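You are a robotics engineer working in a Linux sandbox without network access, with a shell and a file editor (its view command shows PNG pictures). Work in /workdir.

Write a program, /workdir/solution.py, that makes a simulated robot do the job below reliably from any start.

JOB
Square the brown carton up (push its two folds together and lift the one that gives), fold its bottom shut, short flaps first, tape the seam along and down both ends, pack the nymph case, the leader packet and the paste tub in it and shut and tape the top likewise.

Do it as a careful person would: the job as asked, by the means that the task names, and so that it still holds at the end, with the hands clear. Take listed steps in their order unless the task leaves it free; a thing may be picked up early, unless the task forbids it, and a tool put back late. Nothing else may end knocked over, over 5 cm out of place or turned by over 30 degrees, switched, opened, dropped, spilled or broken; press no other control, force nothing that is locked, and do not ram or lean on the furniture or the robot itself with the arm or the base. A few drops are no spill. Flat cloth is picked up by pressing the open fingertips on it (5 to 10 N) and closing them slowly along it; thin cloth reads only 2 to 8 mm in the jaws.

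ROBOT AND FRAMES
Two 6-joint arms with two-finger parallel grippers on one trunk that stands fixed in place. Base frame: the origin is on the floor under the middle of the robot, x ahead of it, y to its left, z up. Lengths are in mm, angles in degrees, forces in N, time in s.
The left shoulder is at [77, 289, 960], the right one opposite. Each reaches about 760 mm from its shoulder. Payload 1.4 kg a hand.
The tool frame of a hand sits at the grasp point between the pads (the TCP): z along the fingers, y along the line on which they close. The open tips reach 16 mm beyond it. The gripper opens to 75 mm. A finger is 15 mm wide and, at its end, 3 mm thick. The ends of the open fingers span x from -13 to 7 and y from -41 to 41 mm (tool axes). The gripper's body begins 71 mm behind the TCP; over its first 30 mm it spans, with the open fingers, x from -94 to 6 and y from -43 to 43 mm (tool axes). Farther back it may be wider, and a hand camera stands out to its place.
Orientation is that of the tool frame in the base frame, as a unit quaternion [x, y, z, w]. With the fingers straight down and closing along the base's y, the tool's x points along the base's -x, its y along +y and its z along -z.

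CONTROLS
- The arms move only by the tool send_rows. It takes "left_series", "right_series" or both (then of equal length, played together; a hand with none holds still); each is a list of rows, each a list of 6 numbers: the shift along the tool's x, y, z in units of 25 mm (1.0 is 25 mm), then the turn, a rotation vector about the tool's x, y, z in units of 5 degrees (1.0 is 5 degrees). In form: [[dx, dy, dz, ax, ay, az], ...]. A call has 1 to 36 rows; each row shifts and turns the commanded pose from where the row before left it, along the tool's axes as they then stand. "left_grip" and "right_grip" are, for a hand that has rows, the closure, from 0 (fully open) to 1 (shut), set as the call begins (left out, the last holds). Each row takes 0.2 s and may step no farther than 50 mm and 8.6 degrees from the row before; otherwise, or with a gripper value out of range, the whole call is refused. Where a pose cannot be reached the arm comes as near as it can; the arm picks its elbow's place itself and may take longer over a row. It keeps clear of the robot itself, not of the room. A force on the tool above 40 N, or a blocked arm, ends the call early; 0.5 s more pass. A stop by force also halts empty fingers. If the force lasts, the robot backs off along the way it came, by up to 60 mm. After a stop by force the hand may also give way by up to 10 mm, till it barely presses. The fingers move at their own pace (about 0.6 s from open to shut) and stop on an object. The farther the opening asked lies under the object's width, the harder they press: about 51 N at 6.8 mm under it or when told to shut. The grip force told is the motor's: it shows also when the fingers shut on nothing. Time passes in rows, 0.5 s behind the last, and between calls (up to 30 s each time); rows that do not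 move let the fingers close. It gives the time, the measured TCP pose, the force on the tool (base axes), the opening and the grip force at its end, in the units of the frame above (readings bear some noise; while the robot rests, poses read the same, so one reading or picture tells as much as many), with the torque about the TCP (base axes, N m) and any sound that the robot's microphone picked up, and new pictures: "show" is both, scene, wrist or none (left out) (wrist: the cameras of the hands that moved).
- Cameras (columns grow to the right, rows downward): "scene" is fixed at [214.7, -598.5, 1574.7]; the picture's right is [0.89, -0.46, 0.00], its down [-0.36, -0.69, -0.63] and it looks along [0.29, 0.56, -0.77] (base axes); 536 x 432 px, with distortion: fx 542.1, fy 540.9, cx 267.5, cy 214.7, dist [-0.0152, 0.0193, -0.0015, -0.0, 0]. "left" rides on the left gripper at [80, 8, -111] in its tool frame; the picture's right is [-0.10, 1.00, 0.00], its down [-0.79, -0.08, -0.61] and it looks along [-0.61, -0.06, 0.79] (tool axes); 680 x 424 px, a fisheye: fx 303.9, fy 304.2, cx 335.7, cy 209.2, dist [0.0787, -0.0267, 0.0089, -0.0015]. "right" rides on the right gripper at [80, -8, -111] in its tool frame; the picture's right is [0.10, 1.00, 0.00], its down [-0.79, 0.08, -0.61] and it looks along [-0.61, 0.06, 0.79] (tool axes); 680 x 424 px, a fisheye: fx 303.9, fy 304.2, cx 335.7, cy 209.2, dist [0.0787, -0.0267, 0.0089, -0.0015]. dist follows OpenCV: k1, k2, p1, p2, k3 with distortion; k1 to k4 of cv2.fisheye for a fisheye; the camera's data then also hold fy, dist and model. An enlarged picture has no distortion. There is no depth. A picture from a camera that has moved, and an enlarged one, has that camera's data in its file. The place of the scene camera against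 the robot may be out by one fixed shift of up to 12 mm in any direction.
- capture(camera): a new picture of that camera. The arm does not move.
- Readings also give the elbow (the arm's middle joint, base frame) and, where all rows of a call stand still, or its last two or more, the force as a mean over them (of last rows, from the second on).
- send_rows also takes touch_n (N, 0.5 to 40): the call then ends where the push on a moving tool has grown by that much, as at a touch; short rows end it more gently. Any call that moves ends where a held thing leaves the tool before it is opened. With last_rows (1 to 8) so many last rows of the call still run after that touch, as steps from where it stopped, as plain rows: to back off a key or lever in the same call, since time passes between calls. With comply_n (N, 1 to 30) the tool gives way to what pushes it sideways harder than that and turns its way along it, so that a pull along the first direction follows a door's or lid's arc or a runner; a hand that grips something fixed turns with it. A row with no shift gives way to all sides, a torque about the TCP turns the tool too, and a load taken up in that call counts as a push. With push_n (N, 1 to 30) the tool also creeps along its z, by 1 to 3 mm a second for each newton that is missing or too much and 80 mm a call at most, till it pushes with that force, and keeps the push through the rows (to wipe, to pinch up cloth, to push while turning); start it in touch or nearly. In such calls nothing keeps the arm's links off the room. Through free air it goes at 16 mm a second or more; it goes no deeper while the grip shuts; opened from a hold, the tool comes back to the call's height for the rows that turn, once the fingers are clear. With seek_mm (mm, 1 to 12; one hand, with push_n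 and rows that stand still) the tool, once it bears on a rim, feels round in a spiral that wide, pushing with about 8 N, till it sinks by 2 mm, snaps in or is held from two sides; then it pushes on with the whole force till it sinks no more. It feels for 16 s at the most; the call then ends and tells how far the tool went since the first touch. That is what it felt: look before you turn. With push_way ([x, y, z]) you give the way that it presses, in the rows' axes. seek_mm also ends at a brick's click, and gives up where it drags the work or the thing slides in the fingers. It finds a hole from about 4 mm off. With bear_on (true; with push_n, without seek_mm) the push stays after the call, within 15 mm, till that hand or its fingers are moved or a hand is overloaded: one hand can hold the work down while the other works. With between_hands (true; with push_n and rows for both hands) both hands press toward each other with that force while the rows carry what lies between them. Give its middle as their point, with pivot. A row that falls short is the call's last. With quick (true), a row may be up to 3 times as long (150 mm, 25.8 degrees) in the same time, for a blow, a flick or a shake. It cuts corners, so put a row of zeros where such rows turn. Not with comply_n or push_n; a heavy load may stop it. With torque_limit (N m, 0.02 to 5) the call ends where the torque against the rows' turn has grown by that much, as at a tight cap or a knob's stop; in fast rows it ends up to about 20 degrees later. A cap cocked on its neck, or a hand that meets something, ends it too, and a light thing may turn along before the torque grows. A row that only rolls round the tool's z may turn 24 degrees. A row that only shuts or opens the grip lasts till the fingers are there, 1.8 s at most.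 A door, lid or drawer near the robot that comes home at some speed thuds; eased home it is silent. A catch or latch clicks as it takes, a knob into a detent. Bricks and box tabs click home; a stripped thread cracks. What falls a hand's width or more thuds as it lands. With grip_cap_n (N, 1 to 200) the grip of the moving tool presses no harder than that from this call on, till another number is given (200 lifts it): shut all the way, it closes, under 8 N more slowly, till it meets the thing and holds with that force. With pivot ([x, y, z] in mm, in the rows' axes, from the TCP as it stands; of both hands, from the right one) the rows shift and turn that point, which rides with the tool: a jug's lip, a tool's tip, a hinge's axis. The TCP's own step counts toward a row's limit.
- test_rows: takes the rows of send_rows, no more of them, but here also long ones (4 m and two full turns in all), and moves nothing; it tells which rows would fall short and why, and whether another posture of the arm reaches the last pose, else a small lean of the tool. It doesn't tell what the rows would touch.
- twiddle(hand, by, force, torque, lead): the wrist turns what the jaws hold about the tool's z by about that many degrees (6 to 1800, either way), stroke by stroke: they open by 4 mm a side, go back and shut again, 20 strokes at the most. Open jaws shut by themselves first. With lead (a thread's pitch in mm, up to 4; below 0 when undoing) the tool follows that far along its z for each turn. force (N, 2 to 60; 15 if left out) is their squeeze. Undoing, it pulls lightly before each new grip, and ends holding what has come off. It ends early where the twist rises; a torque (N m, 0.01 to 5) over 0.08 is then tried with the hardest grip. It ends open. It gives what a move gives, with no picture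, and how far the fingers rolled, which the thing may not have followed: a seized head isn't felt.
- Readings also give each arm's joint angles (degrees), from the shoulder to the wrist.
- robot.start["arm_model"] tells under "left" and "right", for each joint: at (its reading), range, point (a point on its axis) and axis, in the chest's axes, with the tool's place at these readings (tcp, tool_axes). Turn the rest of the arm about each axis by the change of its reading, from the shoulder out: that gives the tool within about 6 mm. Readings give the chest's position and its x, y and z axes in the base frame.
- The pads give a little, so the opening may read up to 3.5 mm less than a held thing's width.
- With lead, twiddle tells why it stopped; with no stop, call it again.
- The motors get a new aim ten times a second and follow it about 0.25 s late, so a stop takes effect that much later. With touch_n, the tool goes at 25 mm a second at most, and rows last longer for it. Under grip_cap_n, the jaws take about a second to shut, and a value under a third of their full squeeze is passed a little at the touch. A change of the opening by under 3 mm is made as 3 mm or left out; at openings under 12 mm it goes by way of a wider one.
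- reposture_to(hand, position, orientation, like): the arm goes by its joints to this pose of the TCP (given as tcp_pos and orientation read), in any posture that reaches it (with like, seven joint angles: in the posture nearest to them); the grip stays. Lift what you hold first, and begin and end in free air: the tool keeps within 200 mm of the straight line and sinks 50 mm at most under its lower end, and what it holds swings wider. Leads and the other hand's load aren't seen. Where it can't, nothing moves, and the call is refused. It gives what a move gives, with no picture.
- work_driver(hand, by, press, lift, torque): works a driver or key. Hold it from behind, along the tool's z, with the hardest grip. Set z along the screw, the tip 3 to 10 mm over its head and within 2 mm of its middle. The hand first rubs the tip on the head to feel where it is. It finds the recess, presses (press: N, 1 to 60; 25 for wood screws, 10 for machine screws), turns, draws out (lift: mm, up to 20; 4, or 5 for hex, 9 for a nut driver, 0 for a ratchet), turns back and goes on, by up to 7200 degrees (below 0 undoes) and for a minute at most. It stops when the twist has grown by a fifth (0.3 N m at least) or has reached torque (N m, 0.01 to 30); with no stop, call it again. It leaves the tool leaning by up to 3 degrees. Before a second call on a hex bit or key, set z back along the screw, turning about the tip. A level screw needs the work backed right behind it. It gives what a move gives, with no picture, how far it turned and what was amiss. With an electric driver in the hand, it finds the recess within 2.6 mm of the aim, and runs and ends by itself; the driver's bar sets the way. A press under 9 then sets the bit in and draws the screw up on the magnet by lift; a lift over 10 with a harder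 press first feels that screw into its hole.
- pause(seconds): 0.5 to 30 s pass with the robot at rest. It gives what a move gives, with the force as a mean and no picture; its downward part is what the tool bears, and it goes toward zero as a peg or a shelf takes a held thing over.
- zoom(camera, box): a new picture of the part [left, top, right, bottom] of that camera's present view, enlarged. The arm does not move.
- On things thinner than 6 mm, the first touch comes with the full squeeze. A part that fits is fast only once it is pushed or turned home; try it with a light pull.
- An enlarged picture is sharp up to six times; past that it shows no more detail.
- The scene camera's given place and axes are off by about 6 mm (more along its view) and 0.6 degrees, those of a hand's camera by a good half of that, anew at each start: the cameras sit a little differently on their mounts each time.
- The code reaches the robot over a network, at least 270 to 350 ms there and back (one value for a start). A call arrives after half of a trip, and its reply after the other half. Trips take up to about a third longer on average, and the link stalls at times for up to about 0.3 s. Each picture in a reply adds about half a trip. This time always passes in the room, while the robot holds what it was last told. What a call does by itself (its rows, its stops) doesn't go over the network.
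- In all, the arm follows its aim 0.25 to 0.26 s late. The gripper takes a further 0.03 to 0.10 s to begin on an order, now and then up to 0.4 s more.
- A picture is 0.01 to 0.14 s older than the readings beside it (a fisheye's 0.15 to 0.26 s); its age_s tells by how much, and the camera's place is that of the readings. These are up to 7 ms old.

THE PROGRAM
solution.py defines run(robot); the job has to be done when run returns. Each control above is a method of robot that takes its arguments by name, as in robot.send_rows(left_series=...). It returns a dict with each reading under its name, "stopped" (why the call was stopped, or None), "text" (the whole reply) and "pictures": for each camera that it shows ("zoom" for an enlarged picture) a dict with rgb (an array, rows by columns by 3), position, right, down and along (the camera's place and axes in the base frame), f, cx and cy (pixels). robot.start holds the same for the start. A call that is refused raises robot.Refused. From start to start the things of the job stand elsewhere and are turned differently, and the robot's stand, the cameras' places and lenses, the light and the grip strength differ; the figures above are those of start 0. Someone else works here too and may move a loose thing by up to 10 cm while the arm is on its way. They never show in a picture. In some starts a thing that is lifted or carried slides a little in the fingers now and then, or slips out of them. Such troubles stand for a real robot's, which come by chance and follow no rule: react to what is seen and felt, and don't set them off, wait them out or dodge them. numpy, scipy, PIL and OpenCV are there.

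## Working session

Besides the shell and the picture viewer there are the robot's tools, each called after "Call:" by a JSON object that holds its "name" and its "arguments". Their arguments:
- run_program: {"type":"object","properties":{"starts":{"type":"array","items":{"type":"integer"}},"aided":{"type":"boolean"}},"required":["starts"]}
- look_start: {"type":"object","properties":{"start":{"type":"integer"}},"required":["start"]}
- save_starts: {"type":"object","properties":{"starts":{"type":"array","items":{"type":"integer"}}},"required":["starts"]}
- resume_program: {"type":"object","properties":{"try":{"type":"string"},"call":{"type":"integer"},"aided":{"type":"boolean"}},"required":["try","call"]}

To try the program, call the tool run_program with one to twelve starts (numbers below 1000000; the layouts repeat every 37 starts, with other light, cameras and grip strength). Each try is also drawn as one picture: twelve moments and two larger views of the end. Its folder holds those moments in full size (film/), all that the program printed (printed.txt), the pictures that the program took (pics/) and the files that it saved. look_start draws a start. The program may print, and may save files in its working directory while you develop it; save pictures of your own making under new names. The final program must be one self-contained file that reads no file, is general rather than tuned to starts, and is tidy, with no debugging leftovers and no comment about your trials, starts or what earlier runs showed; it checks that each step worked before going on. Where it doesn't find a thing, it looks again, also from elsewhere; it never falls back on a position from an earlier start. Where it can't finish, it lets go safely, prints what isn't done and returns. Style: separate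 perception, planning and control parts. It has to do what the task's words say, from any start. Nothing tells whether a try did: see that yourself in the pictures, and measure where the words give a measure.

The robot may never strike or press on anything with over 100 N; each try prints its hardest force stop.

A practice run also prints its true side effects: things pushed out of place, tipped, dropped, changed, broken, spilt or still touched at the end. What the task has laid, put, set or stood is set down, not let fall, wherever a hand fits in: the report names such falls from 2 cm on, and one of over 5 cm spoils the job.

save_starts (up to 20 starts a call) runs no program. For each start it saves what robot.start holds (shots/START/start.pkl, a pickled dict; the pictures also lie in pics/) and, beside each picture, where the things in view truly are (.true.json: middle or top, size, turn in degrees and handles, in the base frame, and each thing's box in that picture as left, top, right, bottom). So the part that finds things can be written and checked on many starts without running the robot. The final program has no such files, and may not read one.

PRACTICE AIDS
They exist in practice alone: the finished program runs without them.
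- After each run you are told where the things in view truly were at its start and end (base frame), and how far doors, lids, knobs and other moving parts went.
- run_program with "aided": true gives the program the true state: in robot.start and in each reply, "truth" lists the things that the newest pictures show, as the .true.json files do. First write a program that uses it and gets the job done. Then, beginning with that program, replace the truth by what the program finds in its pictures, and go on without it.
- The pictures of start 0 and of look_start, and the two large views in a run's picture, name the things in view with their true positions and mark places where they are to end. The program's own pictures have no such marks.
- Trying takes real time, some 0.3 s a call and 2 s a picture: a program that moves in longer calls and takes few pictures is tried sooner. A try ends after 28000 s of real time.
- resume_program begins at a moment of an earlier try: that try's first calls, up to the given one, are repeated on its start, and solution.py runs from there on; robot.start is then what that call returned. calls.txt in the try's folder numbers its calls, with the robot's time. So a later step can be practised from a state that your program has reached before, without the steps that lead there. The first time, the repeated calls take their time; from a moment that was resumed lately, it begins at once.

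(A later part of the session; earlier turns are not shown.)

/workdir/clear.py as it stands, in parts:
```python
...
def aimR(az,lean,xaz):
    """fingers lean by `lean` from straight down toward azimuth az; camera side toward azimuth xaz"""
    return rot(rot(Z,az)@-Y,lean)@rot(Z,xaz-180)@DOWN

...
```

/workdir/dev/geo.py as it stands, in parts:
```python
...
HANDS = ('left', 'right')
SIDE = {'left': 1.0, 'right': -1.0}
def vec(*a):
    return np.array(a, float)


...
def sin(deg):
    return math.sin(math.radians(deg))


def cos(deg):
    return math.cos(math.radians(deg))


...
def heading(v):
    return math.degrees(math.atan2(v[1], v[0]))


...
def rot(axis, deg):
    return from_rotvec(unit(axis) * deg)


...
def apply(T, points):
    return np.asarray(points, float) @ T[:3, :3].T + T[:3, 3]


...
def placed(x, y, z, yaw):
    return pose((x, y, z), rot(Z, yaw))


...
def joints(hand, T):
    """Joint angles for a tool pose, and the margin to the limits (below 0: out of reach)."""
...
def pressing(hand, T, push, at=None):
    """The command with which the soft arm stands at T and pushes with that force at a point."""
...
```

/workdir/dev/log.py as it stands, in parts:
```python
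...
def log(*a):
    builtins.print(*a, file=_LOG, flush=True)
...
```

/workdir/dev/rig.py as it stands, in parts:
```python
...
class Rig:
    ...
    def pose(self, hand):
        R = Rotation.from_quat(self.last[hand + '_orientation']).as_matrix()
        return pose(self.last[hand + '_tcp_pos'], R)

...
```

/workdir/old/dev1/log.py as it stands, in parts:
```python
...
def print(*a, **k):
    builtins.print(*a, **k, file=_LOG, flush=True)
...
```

```bash
cd /workdir; ls; ls runs | tail -5
```

```text
__pycache__
an1.py
an2.py
clear.py
dev
hs.py
k1.py
k10.py
k11.py
k2.py
k3.py
k4.py
k5.py
k6.py
k7.py
k8.py
k9.py
kin_test.py
kin_test2.py
layouts.py
lg.sh
mk.sh
montage.py
old
ortho.py
pics
runs
shots
sl.sh
solution.py
start0
tab.py
tab2.py
view
028_start20
029_start20
030_start20
031_start20
032_start20
```

```bash
cd /workdir; cat dev/geo.py dev/rig.py
```

```text
import math

import cv2
import numpy as np
from scipy.optimize import least_squares
from scipy.spatial.transform import Rotation

# ---------------------------------------------------------------- geometry
# Poses are 4 x 4 matrices; lengths are in mm and angles in degrees.

X, Y, Z = np.eye(3)
HANDS = ('left', 'right')
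SIDE = {'left': 1.0, 'right': -1.0}


def vec(*a):
    return np.array(a, float)


def unit(v):
    return np.asarray(v, float) / np.linalg.norm(v)


def sin(deg):
    return math.sin(math.radians(deg))


def cos(deg):
    return math.cos(math.radians(deg))


def wrap(deg, period=360.0):
    return (deg + period / 2) % period - period / 2


def heading(v):
    return math.degrees(math.atan2(v[1], v[0]))


def from_rotvec(v):
    return Rotation.from_rotvec(np.radians(v)).as_matrix()


def rotvec(R):
    return np.degrees(Rotation.from_matrix(R[:3, :3]).as_rotvec())


def rot(axis, deg):
    return from_rotvec(unit(axis) * deg)


def frame(z, x):
    """The orientation with this z axis whose x axis lies nearest to the given one."""
    z = unit(z)
    x = unit(x - z * (x @ z))
    return np.column_stack([x, np.cross(z, x), z])


def pose(p=(0, 0, 0), R=np.eye(3)):
    T = np.eye(4)
    T[:3, :3], T[:3, 3] = R, p
    return T


def pos(T):
    return T[:3, 3].copy()


def inv(T):
    return pose(-T[:3, :3].T @ T[:3, 3], T[:3, :3].T)


def apply(T, points):
    return np.asarray(points, float) @ T[:3, :3].T + T[:3, 3]


def shifted(T, v):
    return pose(pos(T) + v, T[:3, :3])


def placed(x, y, z, yaw):
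    return pose((x, y, z), rot(Z, yaw))


def blend(A, B, t):
    turn = rotvec(A[:3, :3].T @ B[:3, :3])
    return pose(pos(A) + t * (pos(B) - pos(A)), A[:3, :3] @ from_rotvec(t * turn))


def gap(A, B):
    """Distance and angle between two poses."""
    return np.linalg.norm(pos(A) - pos(B)), np.linalg.norm(rotvec(A[:3, :3].T @ B[:3, :3]))


DOWN = frame(-Z, -X)
TIP = 16.0


def tip_at(p, R):
    """The tool pose that puts the fingertips at p."""
    return pose(p - TIP * R[:, 2], R)


def tip_of(T):
    return apply(T, (0, 0, TIP))


# ---------------------------------------------------------------- arm model

LIMITS = np.array([[-148, 173], [-88, 118], [2, 175], [-88, 88], [2, 178], [-118, 118]], float)
STIFFNESS = vec(300, 250, 250, 13, 13, 7)        # N m per radian
UPPER_ARM, FOREARM = 264.0, math.hypot(245, 60)
WRIST = vec(-44.0, 0, -166.3)                    # in the tool frame


def shoulder(hand):
    return vec(60, 300 * SIDE[hand], 960)


def joints(hand, T):
    """Joint angles for a tool pose, and the margin to the limits (below 0: out of reach)."""
    s = SIDE[hand]
    w = apply(T, WRIST) - shoulder(hand)
    azimuth = heading(w)
    R = rot(Z, -azimuth) @ T[:3, :3]
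    yaw = math.degrees(math.asin(np.clip(R[1, 2], -1, 1)))
    pitch = wrap(math.degrees(math.atan2(-R[2, 2], R[0, 2])) - 90) + 90
    r = math.hypot(w[0], w[1]) - 20 - 74 * cos(pitch)
    h = w[2] + 74 * sin(pitch)
    d, a, b = math.hypot(r, h), UPPER_ARM, FOREARM
    elbow = math.acos(np.clip((a * a + b * b - d * d) / (2 * a * b), -1, 1))
    lift = math.atan2(h, r) + math.acos(np.clip((a * a + d * d - b * b) / (2 * a * d), -1, 1))
    q2 = 90 - math.degrees(lift)
    q3 = 180 - math.degrees(elbow - math.atan2(60, 245))
    roll = heading((rot(Y, pitch) @ rot(Z, yaw) @ frame(X, -Z)).T @ R[:, 0])
    q = vec(-s * azimuth, q2, q3, pitch - q2 - q3 + 90, 90 + s * yaw, -s * roll)
    return q, min(np.min(q - LIMITS[:, 0]), np.min(LIMITS[:, 1] - q), a + b - d)


def forward(hand, q):
    """Tool pose for these joint angles, and the joints' centres from shoulder to wrist."""
    s = SIDE[hand]
    R = rot(Z, -s * q[0])
    points = [shoulder(hand) + R @ vec(20, 0, 0)]
    for angle, link in ((q[1], (0, 0, 264)), (q[2] - 90, (245, 0, 60)), (q[3], (74, 0, 0))):
        R = R @ rot(Y, angle)
        points.append(points[-1] + R @ vec(*link))
    R = R @ rot(Z, s * (q[4] - 90)) @ rot(X, -s * q[5]) @ frame(X, -Z)
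    return pose(points[-1] - R @ WRIST, R), points


def pressing(hand, T, push, at=None):
    """The command with which the soft arm stands at T and pushes with that force at a point."""
    q, _ = joints(hand, T)
    here = forward(hand, q)[0]
    point = apply(inv(T), tip_of(T) if at is None else at)
    torque = np.zeros(6)
    for i in range(6):
        moved = forward(hand, q + 0.01 * np.eye(6)[i])[0]
        torque[i] = (apply(moved, point) - apply(here, point)) @ push / 1000 / math.radians(0.01)
    return forward(hand, q + np.degrees(torque / STIFFNESS))[0] @ inv(here) @ T

# ---------------------------------------------------------------- control: moving the arms

class Rig:
    """Moves the arms along paths of absolute poses and keeps track of what they were told."""

    def __init__(self, robot):
        self.robot = robot
        self.last = robot.start
        self.aim = {h: self.pose(h) for h in HANDS}
        self.lead = {h: np.zeros(6) for h in HANDS}

    def pose(self, hand):
        R = Rotation.from_quat(self.last[hand + '_orientation']).as_matrix()
        return pose(self.last[hand + '_tcp_pos'], R)

    def force(self, hand):
        return vec(*self.last[hand + '_force'])

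    def width(self, hand):
        return self.last[hand + '_gripper_width']

    def send(self, paths, grips=None, **options):
        """Plays one row for each pose; returns why it stopped, if it did."""
        args = {h + '_grip': float(g) for h, g in (grips or {}).items()}
        for hand, path in paths.items():
            steps = [inv(A) @ B for A, B in zip([self.aim[hand]] + path, path)]
            args[hand + '_series'] = [np.r_[pos(S) / 25, rotvec(S) / 5].tolist() for S in steps]
        lag = {h: pos(self.pose(h)) - pos(self.aim[h]) for h in paths}
        self.last = self.robot.send_rows(**args, **options)
        stopped = self.last['stopped'] or next((k for k in self.last if 'out of reach' in k), None)
        for hand, path in paths.items():
            if 'is now the measured one' in (stopped or ''):
                self.aim[hand] = self.pose(hand)
            elif stopped:
                path = [self.aim[hand]] + path
                fine = [blend(A, B, t) for A, B in zip(path, path[1:]) for t in np.linspace(0, 1, 11)]
                here = shifted(self.pose(hand), -lag[hand])
                self.aim[hand] = min(fine, key=lambda T: np.hypot(*gap(T, here)))
            else:
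                self.aim[hand] = path[-1]
        trace(self, paths)  #DEV
        return stopped

    def follow(self, paths, grips=None, step=35.0, turn=8.0, **options):
        """Moves the hands together through their lists of poses."""
        rows = {h: [] for h in paths}
        before = {h: self.aim[h] for h in paths}
        for k in range(max(map(len, paths.values()))):
            goal = {h: path[min(k, len(path) - 1)] for h, path in paths.items()}
            gaps = [gap(before[h], goal[h]) for h in paths]
            n = max(1, math.ceil(max(max(d / step, a / turn) for d, a in gaps)))
            for h in paths:
                rows[h] += [blend(before[h], goal[h], (i + 1) / n) for i in range(n)]
            before = goal
        count = len(next(iter(rows.values())))
        show = options.pop('show', 'none')
        for i in range(0, count, 36):
            part = {h: r[i:i + 36] for h, r in rows.items()}
            stopped = self.send(part, grips, show=show if i + 36 >= count else 'none', **options)
            if stopped:
                return stopped
        return None

    def move(self, goals, grips=None, **options):
        return self.follow({h: [T] for h, T in goals.items()}, grips, **options)

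    def travel(self, goals, grips=None, **options):
        """Moves through free air by the joints, which cannot run into a joint's limit on the way."""
        paths = {}
        for hand, T in goals.items():
            a, b = joints(hand, self.aim[hand])[0], joints(hand, T)[0]
            paths[hand] = [forward(hand, a + t * (b - a))[0] for t in np.linspace(0, 1, 9)[1:-1]]
            low = min(self.aim[hand][2, 3], T[2, 3])
            paths[hand] = [shifted(P, Z * max(0.0, low - P[2, 3])) for P in paths[hand]] + [T]
        return self.follow(paths, grips, **options)

    def go(self, hand, *path, grip=None, **options):
        return self.follow({hand: list(path)}, None if grip is None else {hand: grip}, **options)

    def nudge(self, hand, v, **options):
        return self.go(hand, shifted(self.aim[hand], v), **options)

    def corrected(self, hand, T):
        """The command that should bring the hand to T, given how it now stands off its command."""
        here, aim = self.pose(hand), self.aim[hand]
        return pose(pos(T) + pos(aim) - pos(here), T[:3, :3] @ here[:3, :3].T @ aim[:3, :3])

    def settle(self, goals, within=2.0, tries=2):
        """Takes out the sag of the soft joints, by the readings."""
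        for _ in range(tries):
            off = [h for h, T in goals.items() if np.hypot(*gap(self.pose(h), T)) > within]
            if off:
                self.move({h: blend(self.aim[h], self.corrected(h, goals[h]), 0.9) for h in off})

    def track(self, paths, gain=0.8, effort=1.0, step=15.0, most_n=18.0):
        """Goes through the poses call by call; each command leads by what the load has cost so far."""
        most = effort * vec(1.0, 2.5, 2.5, 12, 10, 8)
        for k in range(max(map(len, paths.values()))):
            aims = {}
            for h, path in paths.items():
                goal = path[min(k, len(path) - 1)]
                lead = joints(h, self.aim[h])[0] - joints(h, self.pose(h))[0]
                self.lead[h] += gain * (np.clip(lead, -most, most) - self.lead[h])
                aims[h] = forward(h, joints(h, goal)[0] + self.lead[h])[0]
            stopped = self.move(aims, step=step)
            if stopped or max(np.linalg.norm(self.force(h)) for h in paths) > most_n:
                return stopped or 'too hard'
        return None

    def touch(self, hand, v, newtons=3.0):
        """Moves by v at most, till the hand meets something."""
        return bool(self.nudge(hand, v, step=10, touch_n=newtons))

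    def grip(self, hand, closure, **options):
        self.send({hand: [self.aim[hand]]}, {hand: closure}, **options)
        return self.width(hand)
```

```bash
cd /workdir; cat dev/log.py; echo ------; cat dev/x.py; echo -----; cat clear.py; cat mk.sh lg.sh sl.sh
```

```text
import builtins, pickle
np.set_printoptions(precision=1, suppress=True, linewidth=200)
_LOG = open('log.txt', 'w')
_HIST = open('hist.pkl', 'wb')
def log(*a):
    builtins.print(*a, file=_LOG, flush=True)
def I(v): return ','.join(str(int(round(x))) for x in v)
_N = [0]
def trace(g, hands):
    _N[0] += 1
    r = g.last
    pickle.dump(dict(aim=dict(g.aim), r={k: v for k, v in r.items() if k != 'pictures'}), _HIST); _HIST.flush()
    s = ''
    for h in hands:
        P, A = g.pose(h), g.aim[h]
        s += f" {h[0]} {I(pos(P))} d{I(pos(P)-pos(A))} r{I(rotvec(P@inv(A)))} F{I(g.force(h))} w{g.width(h):.0f} m{joints(h,A)[1]:.0f}"
    st = str(r['stopped'] or '')
    if 'changed by as much' in st: st = 'touch' + ('M' if 'measured' in st else '')
    extra = [l[:12]+l[-75:] if 'reach' in l else l for l in r['text'].split('\n') if any(k in l for k in ('sound', 'heard', 'fell short', 'falls short', 'out of reach'))]
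    log(f"#{_N[0]} t{r['clock']:.0f}{s} {st[:90]} {' '.join(extra)[:150]}")
def truth(r):
    return {t['name'].replace('brown carton', 'c').replace(' flap', '').replace('bottom', 'b').replace('top', 't'): t for t in r.get('truth', [])}
def tr(r, tag=''):
    T = truth(r); s = []
    f = lambda n: (f"{T[n]['now']:.0f}" if n in T else '-')
    s.append('walls ' + '/'.join(f('c ' + w + ' wall') for w in ('left', 'right', 'back')))
    for e in 'bt': s.append(e + ' l/r/f/b ' + '/'.join(f(f'c {w} {e}') for w in ('left', 'right', 'front', 'back')))
    for n in ('c', 'red tape gun'):
        if n in T: t = T[n]; s.append(f"{n[-3:]}={I(t['centre'])} y{t['yaw']:.0f} t{t.get('tilt')}")
    for n in T:
        if 'tape' in n and n != 'red tape gun': s.append(str(T[n]))
    log('   T', tag, ' | '.join(s))
    return T
def snap(g, tag='', cam='scene'):
    r = g.robot.capture(camera=cam); return tr(r, tag)

def aimR(az,lean,xaz):
    return rot(rot(Z,az)@-Y,lean)@rot(Z,xaz-180)@DOWN
def leanR(lx,ly,xaz): return from_rotvec(vec(ly,-lx,0))@rot(Z,xaz-180)@DOWN
def standing(T,z=846):
    for a,b in (('c','c back wall'),('c left wall','c right wall')):
        if a in T and b in T:
            c=(vec(*T[a]['centre'])+vec(*T[b]['centre']))/2
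            yaw=T['c']['yaw'] if 'c' in T else heading(vec(*T[a]['centre'])-vec(*T[b]['centre']))
            return placed(c[0],c[1],z,wrap(yaw-45,180)+45)
def project(pic, P):
    P = np.atleast_2d(np.asarray(P, float)) - np.asarray(pic['position'], float)
    c = P @ np.array([pic['right'], pic['down'], pic['along']], float).T
    x, y = c[:, 0] / c[:, 2], c[:, 1] / c[:, 2]
    d = pic.get('dist')
    if d is not None and pic.get('model') == 'fisheye':
        r = np.hypot(c[:, 0], c[:, 1]) + 1e-9; t = np.arctan2(r, c[:, 2])
        s = t * (1 + d[0] * t**2 + d[1] * t**4 + d[2] * t**6 + d[3] * t**8) / r
        x, y = c[:, 0] * s, c[:, 1] * s
    return np.c_[pic['cx'] + pic['f'] * x, pic['cy'] + pic['f'] * y]
def zoom_at(g, cam, P, half, tag=''):
    r = g.robot.capture(camera=cam); T = tr(r, tag); pic = r['pictures'][cam]
    u, v = project(pic, P)[0]
    H, W = pic['rgb'].shape[:2]
    a = half * W / H
    u = min(max(u, a), W - a); v = min(max(v, half), H - half)
    g.robot.zoom(camera=cam, box=[int(u - a), int(v - half), int(u + a), int(v + half)])
    return T
def gunT(s,z,al):
    u=-(cos(al)*X+sin(al)*Z); v=-sin(al)*X+cos(al)*Z
    return pose((s,0,z),np.column_stack([u,v,np.cross(u,v)]))
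def gunG(lam,gu=-195): return pose((gu,33.5,-3),rot(Y,-lam)@DOWN@rot(Z,180))
def gun_lying(T):
    t=T['red tape gun']; return placed(*t['centre'],t['yaw'])@pose((141.5,-50.5,0))
def lying_frame(T):
    c=T['c']; yaw=c['yaw']+180; w=T.get('c left wall',{'now':87})['now']
    l=rot(Z,yaw)@X; a=np.cross(l,Z)
    return pose(vec(*c['centre'])+68*Z+l*70*cos(w)*-1,np.column_stack([l,-Z,-a]))
def tipflap(C,out,half,hz,a,r,along,R):
    side=np.cross(Z,out)
    p=out*(half-r*sin(a)+8.5*cos(a))+Z*(hz+r*cos(a)+8.5*sin(a))+side*along
    return C@tip_at(p,R)
PARK={'left':pose((270,330,1000),leanR(15,-15,180)),'right':pose((270,-250,1000),leanR(15,15,180))}
def stand(g,near,z=846,tag=''):
    T=snap(g,tag)
    for a,b in (('c','c back wall'),('c left wall','c right wall')):
        if a in T and b in T and 'centre' in T[a] and 'centre' in T[b]:
            c=(vec(*T[a]['centre'])+vec(*T[b]['centre']))/2
            yaw=T['c']['yaw'] if 'c' in T else heading(vec(*T[a]['centre'])-vec(*T[b]['centre']))
            return placed(c[0],c[1],z,wrap(yaw-near,180)+near)
def pushflap(h,C,out,half,hz,a,r,along,R,F):
    n=C[:3,:3]@(out*cos(a)+Z*sin(a))
    return pressing(h,tipflap(C,out,half,hz,a,r,along,R),-F*n)
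up=lambda T,d=70: shifted(T,vec(0,0,d))
------
def run(robot):
    g=Rig(robot)
    C=stand(g,36); log(pos(C))
    def short(h,a,F=0,r=43):
        t=np.clip((a-80)/50,0,1)
        R=leanR(-10+5*t,-25+3*t,90) if h=='left' else leanR(45-20*t,0,180)
        return pushflap(h,C,SIDE[h]*X,100,42,a,r,0,R,F)
    g.move({h:up(short(h,-25),62) for h in HANDS},{'left':1,'right':1})
    g.move({h:short(h,-25) for h in HANDS},step=15)
    for A in ((0,15,30,45,60,75,90),(105,120,135),(145,),(155,)):
        g.follow({h:[short(h,a,min(5.5,a/4) if a<80 else 4) for a in A] for h in HANDS},step=8); snap(g,A)
    robot.pause(seconds=15)
    g.follow({h:[short(h,a) for a in (130,105,80,55)]+[up(short(h,55),60)] for h in HANDS},step=15)
    C=stand(g,36); log(pos(C))
    RL={'left':leanR(15,-38,180),'right':leanR(20,38,180)}
    def long(h,a,F=0,r=48): return pushflap(h,C,SIDE[h]*Y,70,46,a,r,0,RL[h],F)
    g.travel({h:up(long(h,-25),60) for h in HANDS})
    g.move({h:long(h,-25) for h in HANDS},step=15)
    for a,F in ((0,2),(10,7),(20,9),(30,9),(45,8),(60,7)):
        if g.move({h:long(h,a,F) for h in HANDS},step=8): break
        snap(g,a)
-----
"""offline clearance model"""
import sys; sys.path.insert(0,'/workdir/dev')
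from geo import *
np.set_printoptions(precision=1, suppress=True, linewidth=200)
def boxpts(lo,hi,d=12):
    ax=[np.linspace(a,b,max(2,int((b-a)/d)+1)) for a,b in zip(lo,hi)]
    G=np.stack(np.meshgrid(*ax,indexing='ij'),-1).reshape(-1,3)
    on=((G==lo)|(G==hi)).any(1); return G[on]
def handpts(opening=0,tips=True):
    P=[]
    for z,x0,th in [(16,-10,3),(6,-18,5),(-4,-27,8),(-14,-38,11),(-24,-50,14),(-34,-64,17),(-44,-78,19),(-52,-94,20),(-60,-94,22),(-70,-94,22)]:
        if not tips and z>-10: continue
        for x in np.linspace(x0,6,max(2,int((6-x0)/12)+1)):
            for s in (-1,1): P+= [(x,s*(opening/2+th),z,0),(x,s*opening/2,z,0)]
    P+=[(*p,0) for p in boxpts(vec(-94,-43,-101),vec(6,43,-71),15)]
    P+=[(-44,0,z,32) for z in (-115,-135,-155)]+[(-44,0,-170,42)]
    P+=[(x,0,-113,6) for x in range(-10,80,10)]+[(82,0,-113,16)]
    return np.array(P,float)
def armpts(hand,T,opening=0,tips=True):
    H=handpts(opening,tips); q,m=joints(hand,T); pts=forward(hand,q)[1]
    A=[np.c_[apply(T,H[:,:3]),H[:,3]]]
    for a,b,r in ((pts[0],pts[1],38),(pts[1],pts[2],36),(pts[2],pts[3],42)):
        n=int(np.linalg.norm(b-a)/25)+1
        A.append(np.c_[np.linspace(a,b,n),np.full(n,r)])
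    return np.vstack(A)
def boxdist(P,B,half):
    q=np.abs(apply(inv(B),P[:,:3]))-half
    return (np.linalg.norm(np.maximum(q,0),axis=1)+np.minimum(q.max(1),0)-P[:,3]).min()
def pp(A,B):
    return (np.linalg.norm(A[:,None,:3]-B[None,:,:3],axis=2)-A[:,None,3]-B[None,:,3]).min()
def panels(C,short=0,long=0,lower=True):
    """C: centre of the walls, x along seam, z toward the working end"""
    out={}
    for s in (-1,1):
        out['end%d'%s]=(C@pose((s*102,0,0)),vec(2,70,42))
        out['side%d'%s]=(C@pose((0,s*72,0)),vec(100,2,46))
        out['short%d'%s]=(C@pose((s*102,0,42),rot(Y,-s*short))@pose((0,0,35)),vec(2,68,35))
        out['long%d'%s]=(C@pose((0,s*72,46),rot(X,s*long))@pose((0,0,35)),vec(98,2,35))
    return out
def gunpts():
    P=[(u,33.5,w,11) for u in range(-285,-175,12) for w in (-8,4)]
    P+=[(-107.5+48*cos(a),60+48*sin(a),w,6) for a in range(0,360,15) for w in (-20,0,20)]
    P+=[(0,0,w,12) for w in (-17,0,17)]+[(u,20,-27,3) for u in range(-170,0,15)]
    return np.array(P,float)
def tf(T,P): return np.c_[apply(T,P[:,:3]),P[:,3]]
def aimR(az,lean,xaz):
    """fingers lean by `lean` from straight down toward azimuth az; camera side toward azimuth xaz"""
    return rot(rot(Z,az)@-Y,lean)@rot(Z,xaz-180)@DOWN

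def leanR(lx,ly,xaz): return from_rotvec(vec(ly,-lx,0))@rot(Z,xaz-180)@DOWN
def gunT(s,z,al):
    u=-(cos(al)*X+sin(al)*Z); v=-sin(al)*X+cos(al)*Z
    return pose((s,0,z),np.column_stack([u,v,np.cross(u,v)]))
def gunG(lam,gu=-195): return pose((gu,33.5,-3),rot(Y,-lam)@DOWN@rot(Z,180))
def tipflap(C,out,half,hz,a,r,along,R):
    side=np.cross(Z,out)
    p=out*(half-r*sin(a)+8.5*cos(a))+Z*(hz+r*cos(a)+8.5*sin(a))+side*along
    return C@tip_at(p,R)
def sidedist(P,B,half,sgn):
    """signed distance of points from a thin panel (normal = thinnest axis), counting the wrong side as negative"""
    q=apply(inv(B),P[:,:3]); k=int(np.argmin(half)); o=[i for i in range(3) if i!=k]
    e=np.linalg.norm(np.maximum(np.abs(q[:,o])-half[o],0),axis=1); d=sgn*q[:,k]-half[k]
    return (np.where(d>0,np.hypot(d,e),np.where(e>0,e,np.maximum(d,-(half[2]-q[:,2]))))-P[:,3]).min()
#!/bin/bash
cd /workdir; for f in "$@"; do cat dev/$f.py; echo; done > solution.py; python3 -m py_compile solution.py
#!/bin/bash
d=$(ls -d /workdir/runs/* | tail -1); [ -n "$1" ] && d=$(ls -d /workdir/runs/$1*)
sed 's/STOP stopped in row/STOP row/; s/the force on the tool changed by as much as was asked.*/touch/; s/\[ */[/g; s/  */ /g' $d/log.txt | cut -c1-${W:-220}
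#!/bin/bash
# short log: $1 first line pattern count
W=${W:-175} ./lg.sh $2 | sed 's/| t l.*| c=/c=/; s/| gun.*//; s/l.r.f.b//; s/ walls / w/' | tail -n +${1:-1}
```

View /workdir/start0/pics/000_scene.png

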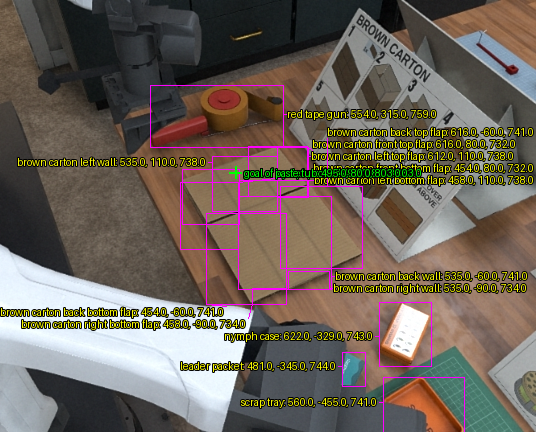

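```bash
cd /workdir; ls runs/032_start20 runs/032_start20/pics | head -60; tail -30 runs/032_start20/calls.txt | cut -c1-150; W=200 ./lg.sh 032
```

```text
runs/032_start20:
calls.txt
film
film.png
hist.pkl
log.txt
pics
printed.txt
solution.py

runs/032_start20/pics:
162_scene.json
162_scene.png
163_scene.json
163_scene.png
167_scene.json
167_scene.png
169_scene.json
169_scene.png
171_scene.json
171_scene.png
173_scene.json
173_scene.png
177_scene.json
177_scene.png
181_scene.json
181_scene.png
183_scene.json
183_scene.png
185_scene.json
185_scene.png
187_scene.json
187_scene.png
189_scene.json
189_scene.png
191_scene.json
191_scene.png
129 247.6 s send_rows
130 247.9 s capture
131 248.3 s capture
132 251.2 s send_rows
133 253.0 s send_rows
134 257.5 s send_rows
135 257.8 s capture
136 260.0 s send_rows
137 260.3 s capture
138 261.6 s send_rows
139 261.9 s capture
140 263.3 s send_rows
141 263.6 s capture
142 279.5 s pause
143 282.9 s send_rows
144 283.2 s capture
145 287.4 s send_rows
146 289.3 s send_rows
147 290.9 s send_rows
148 291.2 s capture
149 292.8 s send_rows
150 293.1 s capture
151 294.5 s send_rows
152 294.8 s capture
153 296.2 s send_rows
154 296.4 s capture
155 297.8 s send_rows
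156 298.1 s capture
157 299.4 s send_rows
158 299.7 s capture
 T walls 90/90/90 | b l/r/f/b -0/-0/0/-1 | t l/r/f/b -/-0/1/- | c=363,105,846 y-144 t90 | gun=454,415,759 y0 t0
[405.5 47. 846. ]
#1 t251 l 509,131,996 d3,3,-3 r1,0,1 F-2,0,-1 w0 m-1 r 288,-35,996 d-7,-1,0 r0,2,0 F-1,-2,-1 w0 m55 
#2 t253 l 501,134,932 d-5,6,-6 r1,2,1 F5,-1,0 w0 m21 r 288,-35,936 d-6,-2,1 r0,1,0 F0,0,2 w0 m43 
#3 t258 l 454,97,905 d8,6,-1 r1,-2,0 F4,2,4 w0 m36 r 343,6,906 d0,6,7 r2,-1,0 F-4,-3,6 w0 m58 
 T (0, 15, 30, 45, 60, 75, 90) walls 90/90/90 | b l/r/f/b 91/97/0/-1 | t l/r/f/b 1/-0/-0/1 | c=362,102,846 y-143 t90
#4 t260 l 455,97,876 d-7,0,1 r-1,2,0 F0,0,3 w0 m44 r 346,6,878 d11,13,8 r3,-3,0 F1,0,2 w0 m53 
 T (105, 120, 135) walls 90/90/90 | b l/r/f/b 131/138/0/-1 | t l/r/f/b 1/-0/-1/1 | c=362,102,846 y-143 t90
#5 t262 l 459,100,870 d-9,0,0 r-1,2,0 F-2,-1,3 w0 m45 r 337,1,870 d8,12,6 r2,-2,0 F5,3,3 w0 m54 
 T (145,) walls 90/90/90 | b l/r/f/b 140/156/0/-1 | t l/r/f/b 1/-0/-1/1 | c=362,102,846 y-143 t90
#6 t263 l 464,103,866 d-11,0,-1 r-1,3,1 F-4,0,3 w0 m46 r 336,0,868 d12,15,9 r3,-3,0 F4,2,4 w0 m56 
 T (155,) walls 90/90/90 | b l/r/f/b 151/156/0/-1 | t l/r/f/b 1/-0/-1/1 | c=362,102,846 y-143 t90
#7 t283 l 464,98,992 d4,3,-2 r0,-1,1 F-3,2,-2 w0 m16 r 339,4,993 d-1,5,2 r1,0,0 F1,0,-1 w0 m63 
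 T walls 90/90/90 | b l/r/f/b 93/94/0/-1 | t l/r/f/b 1/-0/-0/1 | c=362,101,846 y-143 t90
[404.5 43. 846. ]
#8 t287 l 333,130,999 d-4,3,-5 r1,1,-1 F1,1,1 w0 m49 r 468,-35,1003 d5,7,0 r0,-3,-1 F-2,-1,-2 w0 m-7 right hand ooint 4 at its end (1 is at the shoulder); short by 10.0 mm and 3.0 degrees)
#9 t289 l 332,130,940 d-5,4,-4 r1,1,0 F0,2,1 w0 m37 r 459,-44,941 d-7,2,-2 r-1,0,0 F4,1,1 w0 m15 
#10 t291 l 350,110,953 d-3,3,-5 r1,1,0 F-2,1,0 w0 m42 r 446,-26,949 d-3,2,-5 r-1,-1,1 F2,0,-2 w0 m17 
 T 0 walls 89/89/91 | b l/r/f/b 93/94/0/0 | t l/r/f/b 1/-0/-0/1 | c=361,102,846 y-143 t90
#11 t293 l 354,104,952 d-12,11,-16 r3,3,0 F-6,5,0 w0 m43 r 437,-18,950 d3,-3,-9 r-2,-3,0 F8,-3,0 w0 m18 
 T 10 walls 88/88/92 | b l/r/f/b 93/94/11/9 | t l/r/f/b 1/-0/-0/1 | c=360,105,847 y-144 t90
#12 t294 l 358,98,950 d-12,13,-16 r4,3,0 F-5,7,1 w0 m44 r 434,-12,948 d7,-5,-8 r-2,-4,0 F9,-5,3 w0 m19 
 T 20 walls 88/88/92 | b l/r/f/b 93/94/18/16 | t l/r/f/b 1/-0/1/-0 | c=360,105,846 y-143 t90
#13 t296 l 362,93,946 d-10,11,-12 r3,3,0 F-6,6,3 w0 m45 r 430,-7,944 d6,-4,-6 r-2,-3,0 F8,-5,3 w0 m22 
 T 30 walls 89/89/91 | b l/r/f/b 93/94/29/22 | t l/r/f/b 1/-0/3/-1 | c=359,107,846 y-143 t90
#14 t298 l 365,88,935 d-6,9,-8 r2,2,0 F-4,6,2 w0 m46 r 426,-3,935 d4,-3,-3 r-1,-3,0 F8,-6,5 w0 m25 
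 T 45 walls 88/88/92 | b l/r/f/b 93/94/49/23 | t l/r/f/b 1/-0/9/-2 | c=354,114,846 y-143 t90
#15 t299 l 365,88,920 d-5,10,-7 r2,2,0 F-3,5,3 w0 m46 r 426,0,922 d5,-4,-4 r-2,-3,0 F6,-6,4 w0 m29 
 T 60 walls 87/87/93 | b l/r/f/b 93/94/69/16 | t l/r/f/b 1/-0/15/-2 | c=349,120,844 y-144 t89
```

```bash
cd /workdir; cat >> dev/log.py <<'E'
def ramp(C,out,slope,o,z,along=0,roll=0):
    """tip corner at out*o, z; the sloping finger side rises inward by slope"""
    az=heading(out); d=-out*cos(slope)+Z*sin(slope)
    R=rot(d,roll)@aimR(az,39-slope,az)
    return C@pose(out*o+Z*z+X*along-R@vec(-10,0,16),R)
def rampflap(h,C,out,a,F=0,roll=0,along=0,lift=0,half=70,hz=46):
    s=float(np.interp(a,(35,90),(28,0))); o=half+float(np.interp(a,(35,90),(22,12)))
    eo,ez=half-70*sin(a)+3.5*cos(a),hz+70*cos(a)+3.5*sin(a)
    T=ramp(C,out,s,o,ez-(o-eo)*math.tan(math.radians(s))+lift,along,roll)
    return pressing(h,T,-F*Z,apply(C,out*eo+Z*ez+X*along)) if F else T
E
cat > k12.py <<'E'
from clear import *
src=open('dev/log.py').read(); exec(src[src.index('def ramp('):])
for cx in (370,405,455):
  C=placed(cx,45,846,36)
  for h in HANDS:
    for roll in (-30,-15,0,15,30):
        print(cx,h,roll,[int(joints(h,rampflap(h,C,SIDE[h]*Y,a,0,roll,0,l))[1]) for a,l in ((0,35),(0,0),(35,0),(60,0),(90,0))],joints(h,rampflap(h,C,SIDE[h]*Y,90,0,roll))[0])
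E
python3 k12.py
```

```text
370 left -30 [-22, -13, -6, -19, -45] [ 34.2  80.   13.8 133.3  81.2 -34.5]
370 left -15 [-13, -4, 2, -10, -30] [ 37.6  67.2  35.4 118.7  89.1 -22.1]
370 left 0 [-7, 0, 7, -5, -24] [ 41.3  61.8  44.4 112.1  98.   -9.9]
370 left 15 [-5, 3, 10, -2, -21] [ 45.1  59.6  49.6 109.  107.2   2.5]
370 left 30 [-5, 2, 9, -3, -21] [ 48.8  60.1  52.  109.2 116.4  15.7]
370 right -30 [29, 37, 44, 45, 41] [ 57.6  36.6  90.4  42.1 136.7 -62.2]
370 right -15 [9, 18, 25, 25, 23] [ 56.3  45.5  72.   64.8 131.3 -63.5]
370 right 0 [-21, -4, 4, 3, -1] [ 55.   59.1  46.6  89.1 126.5 -66.1]
370 right 15 [-40, -27, -24, -24, -28] [ 53.8  77.3  13.8 116.  122.5 -69.5]
370 right 30 [-72, -58, -46, -48, -55] [ 52.9  80.3  13.8 125.5 119.3 -73.2]
405 left -30 [-34, -21, -13, -32, -44] [ 32.   80.5  13.8 133.   82.9 -36. ]
405 left -15 [-20, -10, -2, -18, -41] [ 35.1  78.4  13.8 129.2  90.8 -23.9]
405 left 0 [-12, -2, 4, -11, -38] [ 38.6  77.4  13.8 126.8  99.6 -12.1]
405 left 15 [-7, 0, 8, -7, -34] [ 42.2  74.3  20.5 122.6 109.    0. ]
405 left 30 [-7, 1, 8, -6, -30] [ 45.6  70.5  31.5 118.1 118.4  13. ]
405 right -30 [28, 36, 43, 45, 42] [ 53.8  39.8  85.2  40.2 135.9 -67.6]
405 right -15 [4, 14, 22, 23, 22] [ 52.7  49.7  64.3  65.1 131.3 -68.3]
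405 right 0 [-24, -16, -4, -3, -8] [ 51.7  68.9  27.2  96.2 127.3 -70.1]
405 right 15 [-62, -46, -34, -33, -38] [ 50.8  77.7  13.8 113.9 123.9 -72.7]
405 right 30 [-94, -81, -70, -70, -76] [ 50.   80.5  13.8 123.9 121.1 -75.8]
455 left -30 [-39, -36, -32, -39, -73] [ 29.2  81.3  13.8 132.5  84.9 -37.9]
455 left -15 [-34, -30, -14, -33, -59] [ 32.   79.3  13.8 128.3  92.8 -26.3]
455 left 0 [-30, -12, -3, -29, -46] [ 35.2  78.3  13.8 125.5 101.7 -14.8]
455 left 15 [-16, -5, 2, -19, -36] [ 38.4  78.4  13.8 124.2 111.3  -3.2]
455 left 30 [-12, -3, 4, -15, -36] [ 41.6  79.7  13.8 124.9 121.    9.4]
455 right -30 [23, 32, 39, 43, 43] [ 48.9  45.6  75.4  39.4 134.5 -74.3]
455 right -15 [-14, 1, 14, 17, 19] [ 48.2  58.2  48.6  68.3 131.1 -74.3]
455 right 0 [-56, -40, -27, -23, -24] [ 47.5  76.2  13.8  99.2 128.1 -75.4]
455 right 15 [-95, -81, -69, -66, -68] [ 46.9  78.2  13.8 110.9 125.5 -77.1]
455 right 30 [-129, -116, -105, -104, -107] [ 46.3  80.8  13.8 121.7 123.3 -79.3]
```

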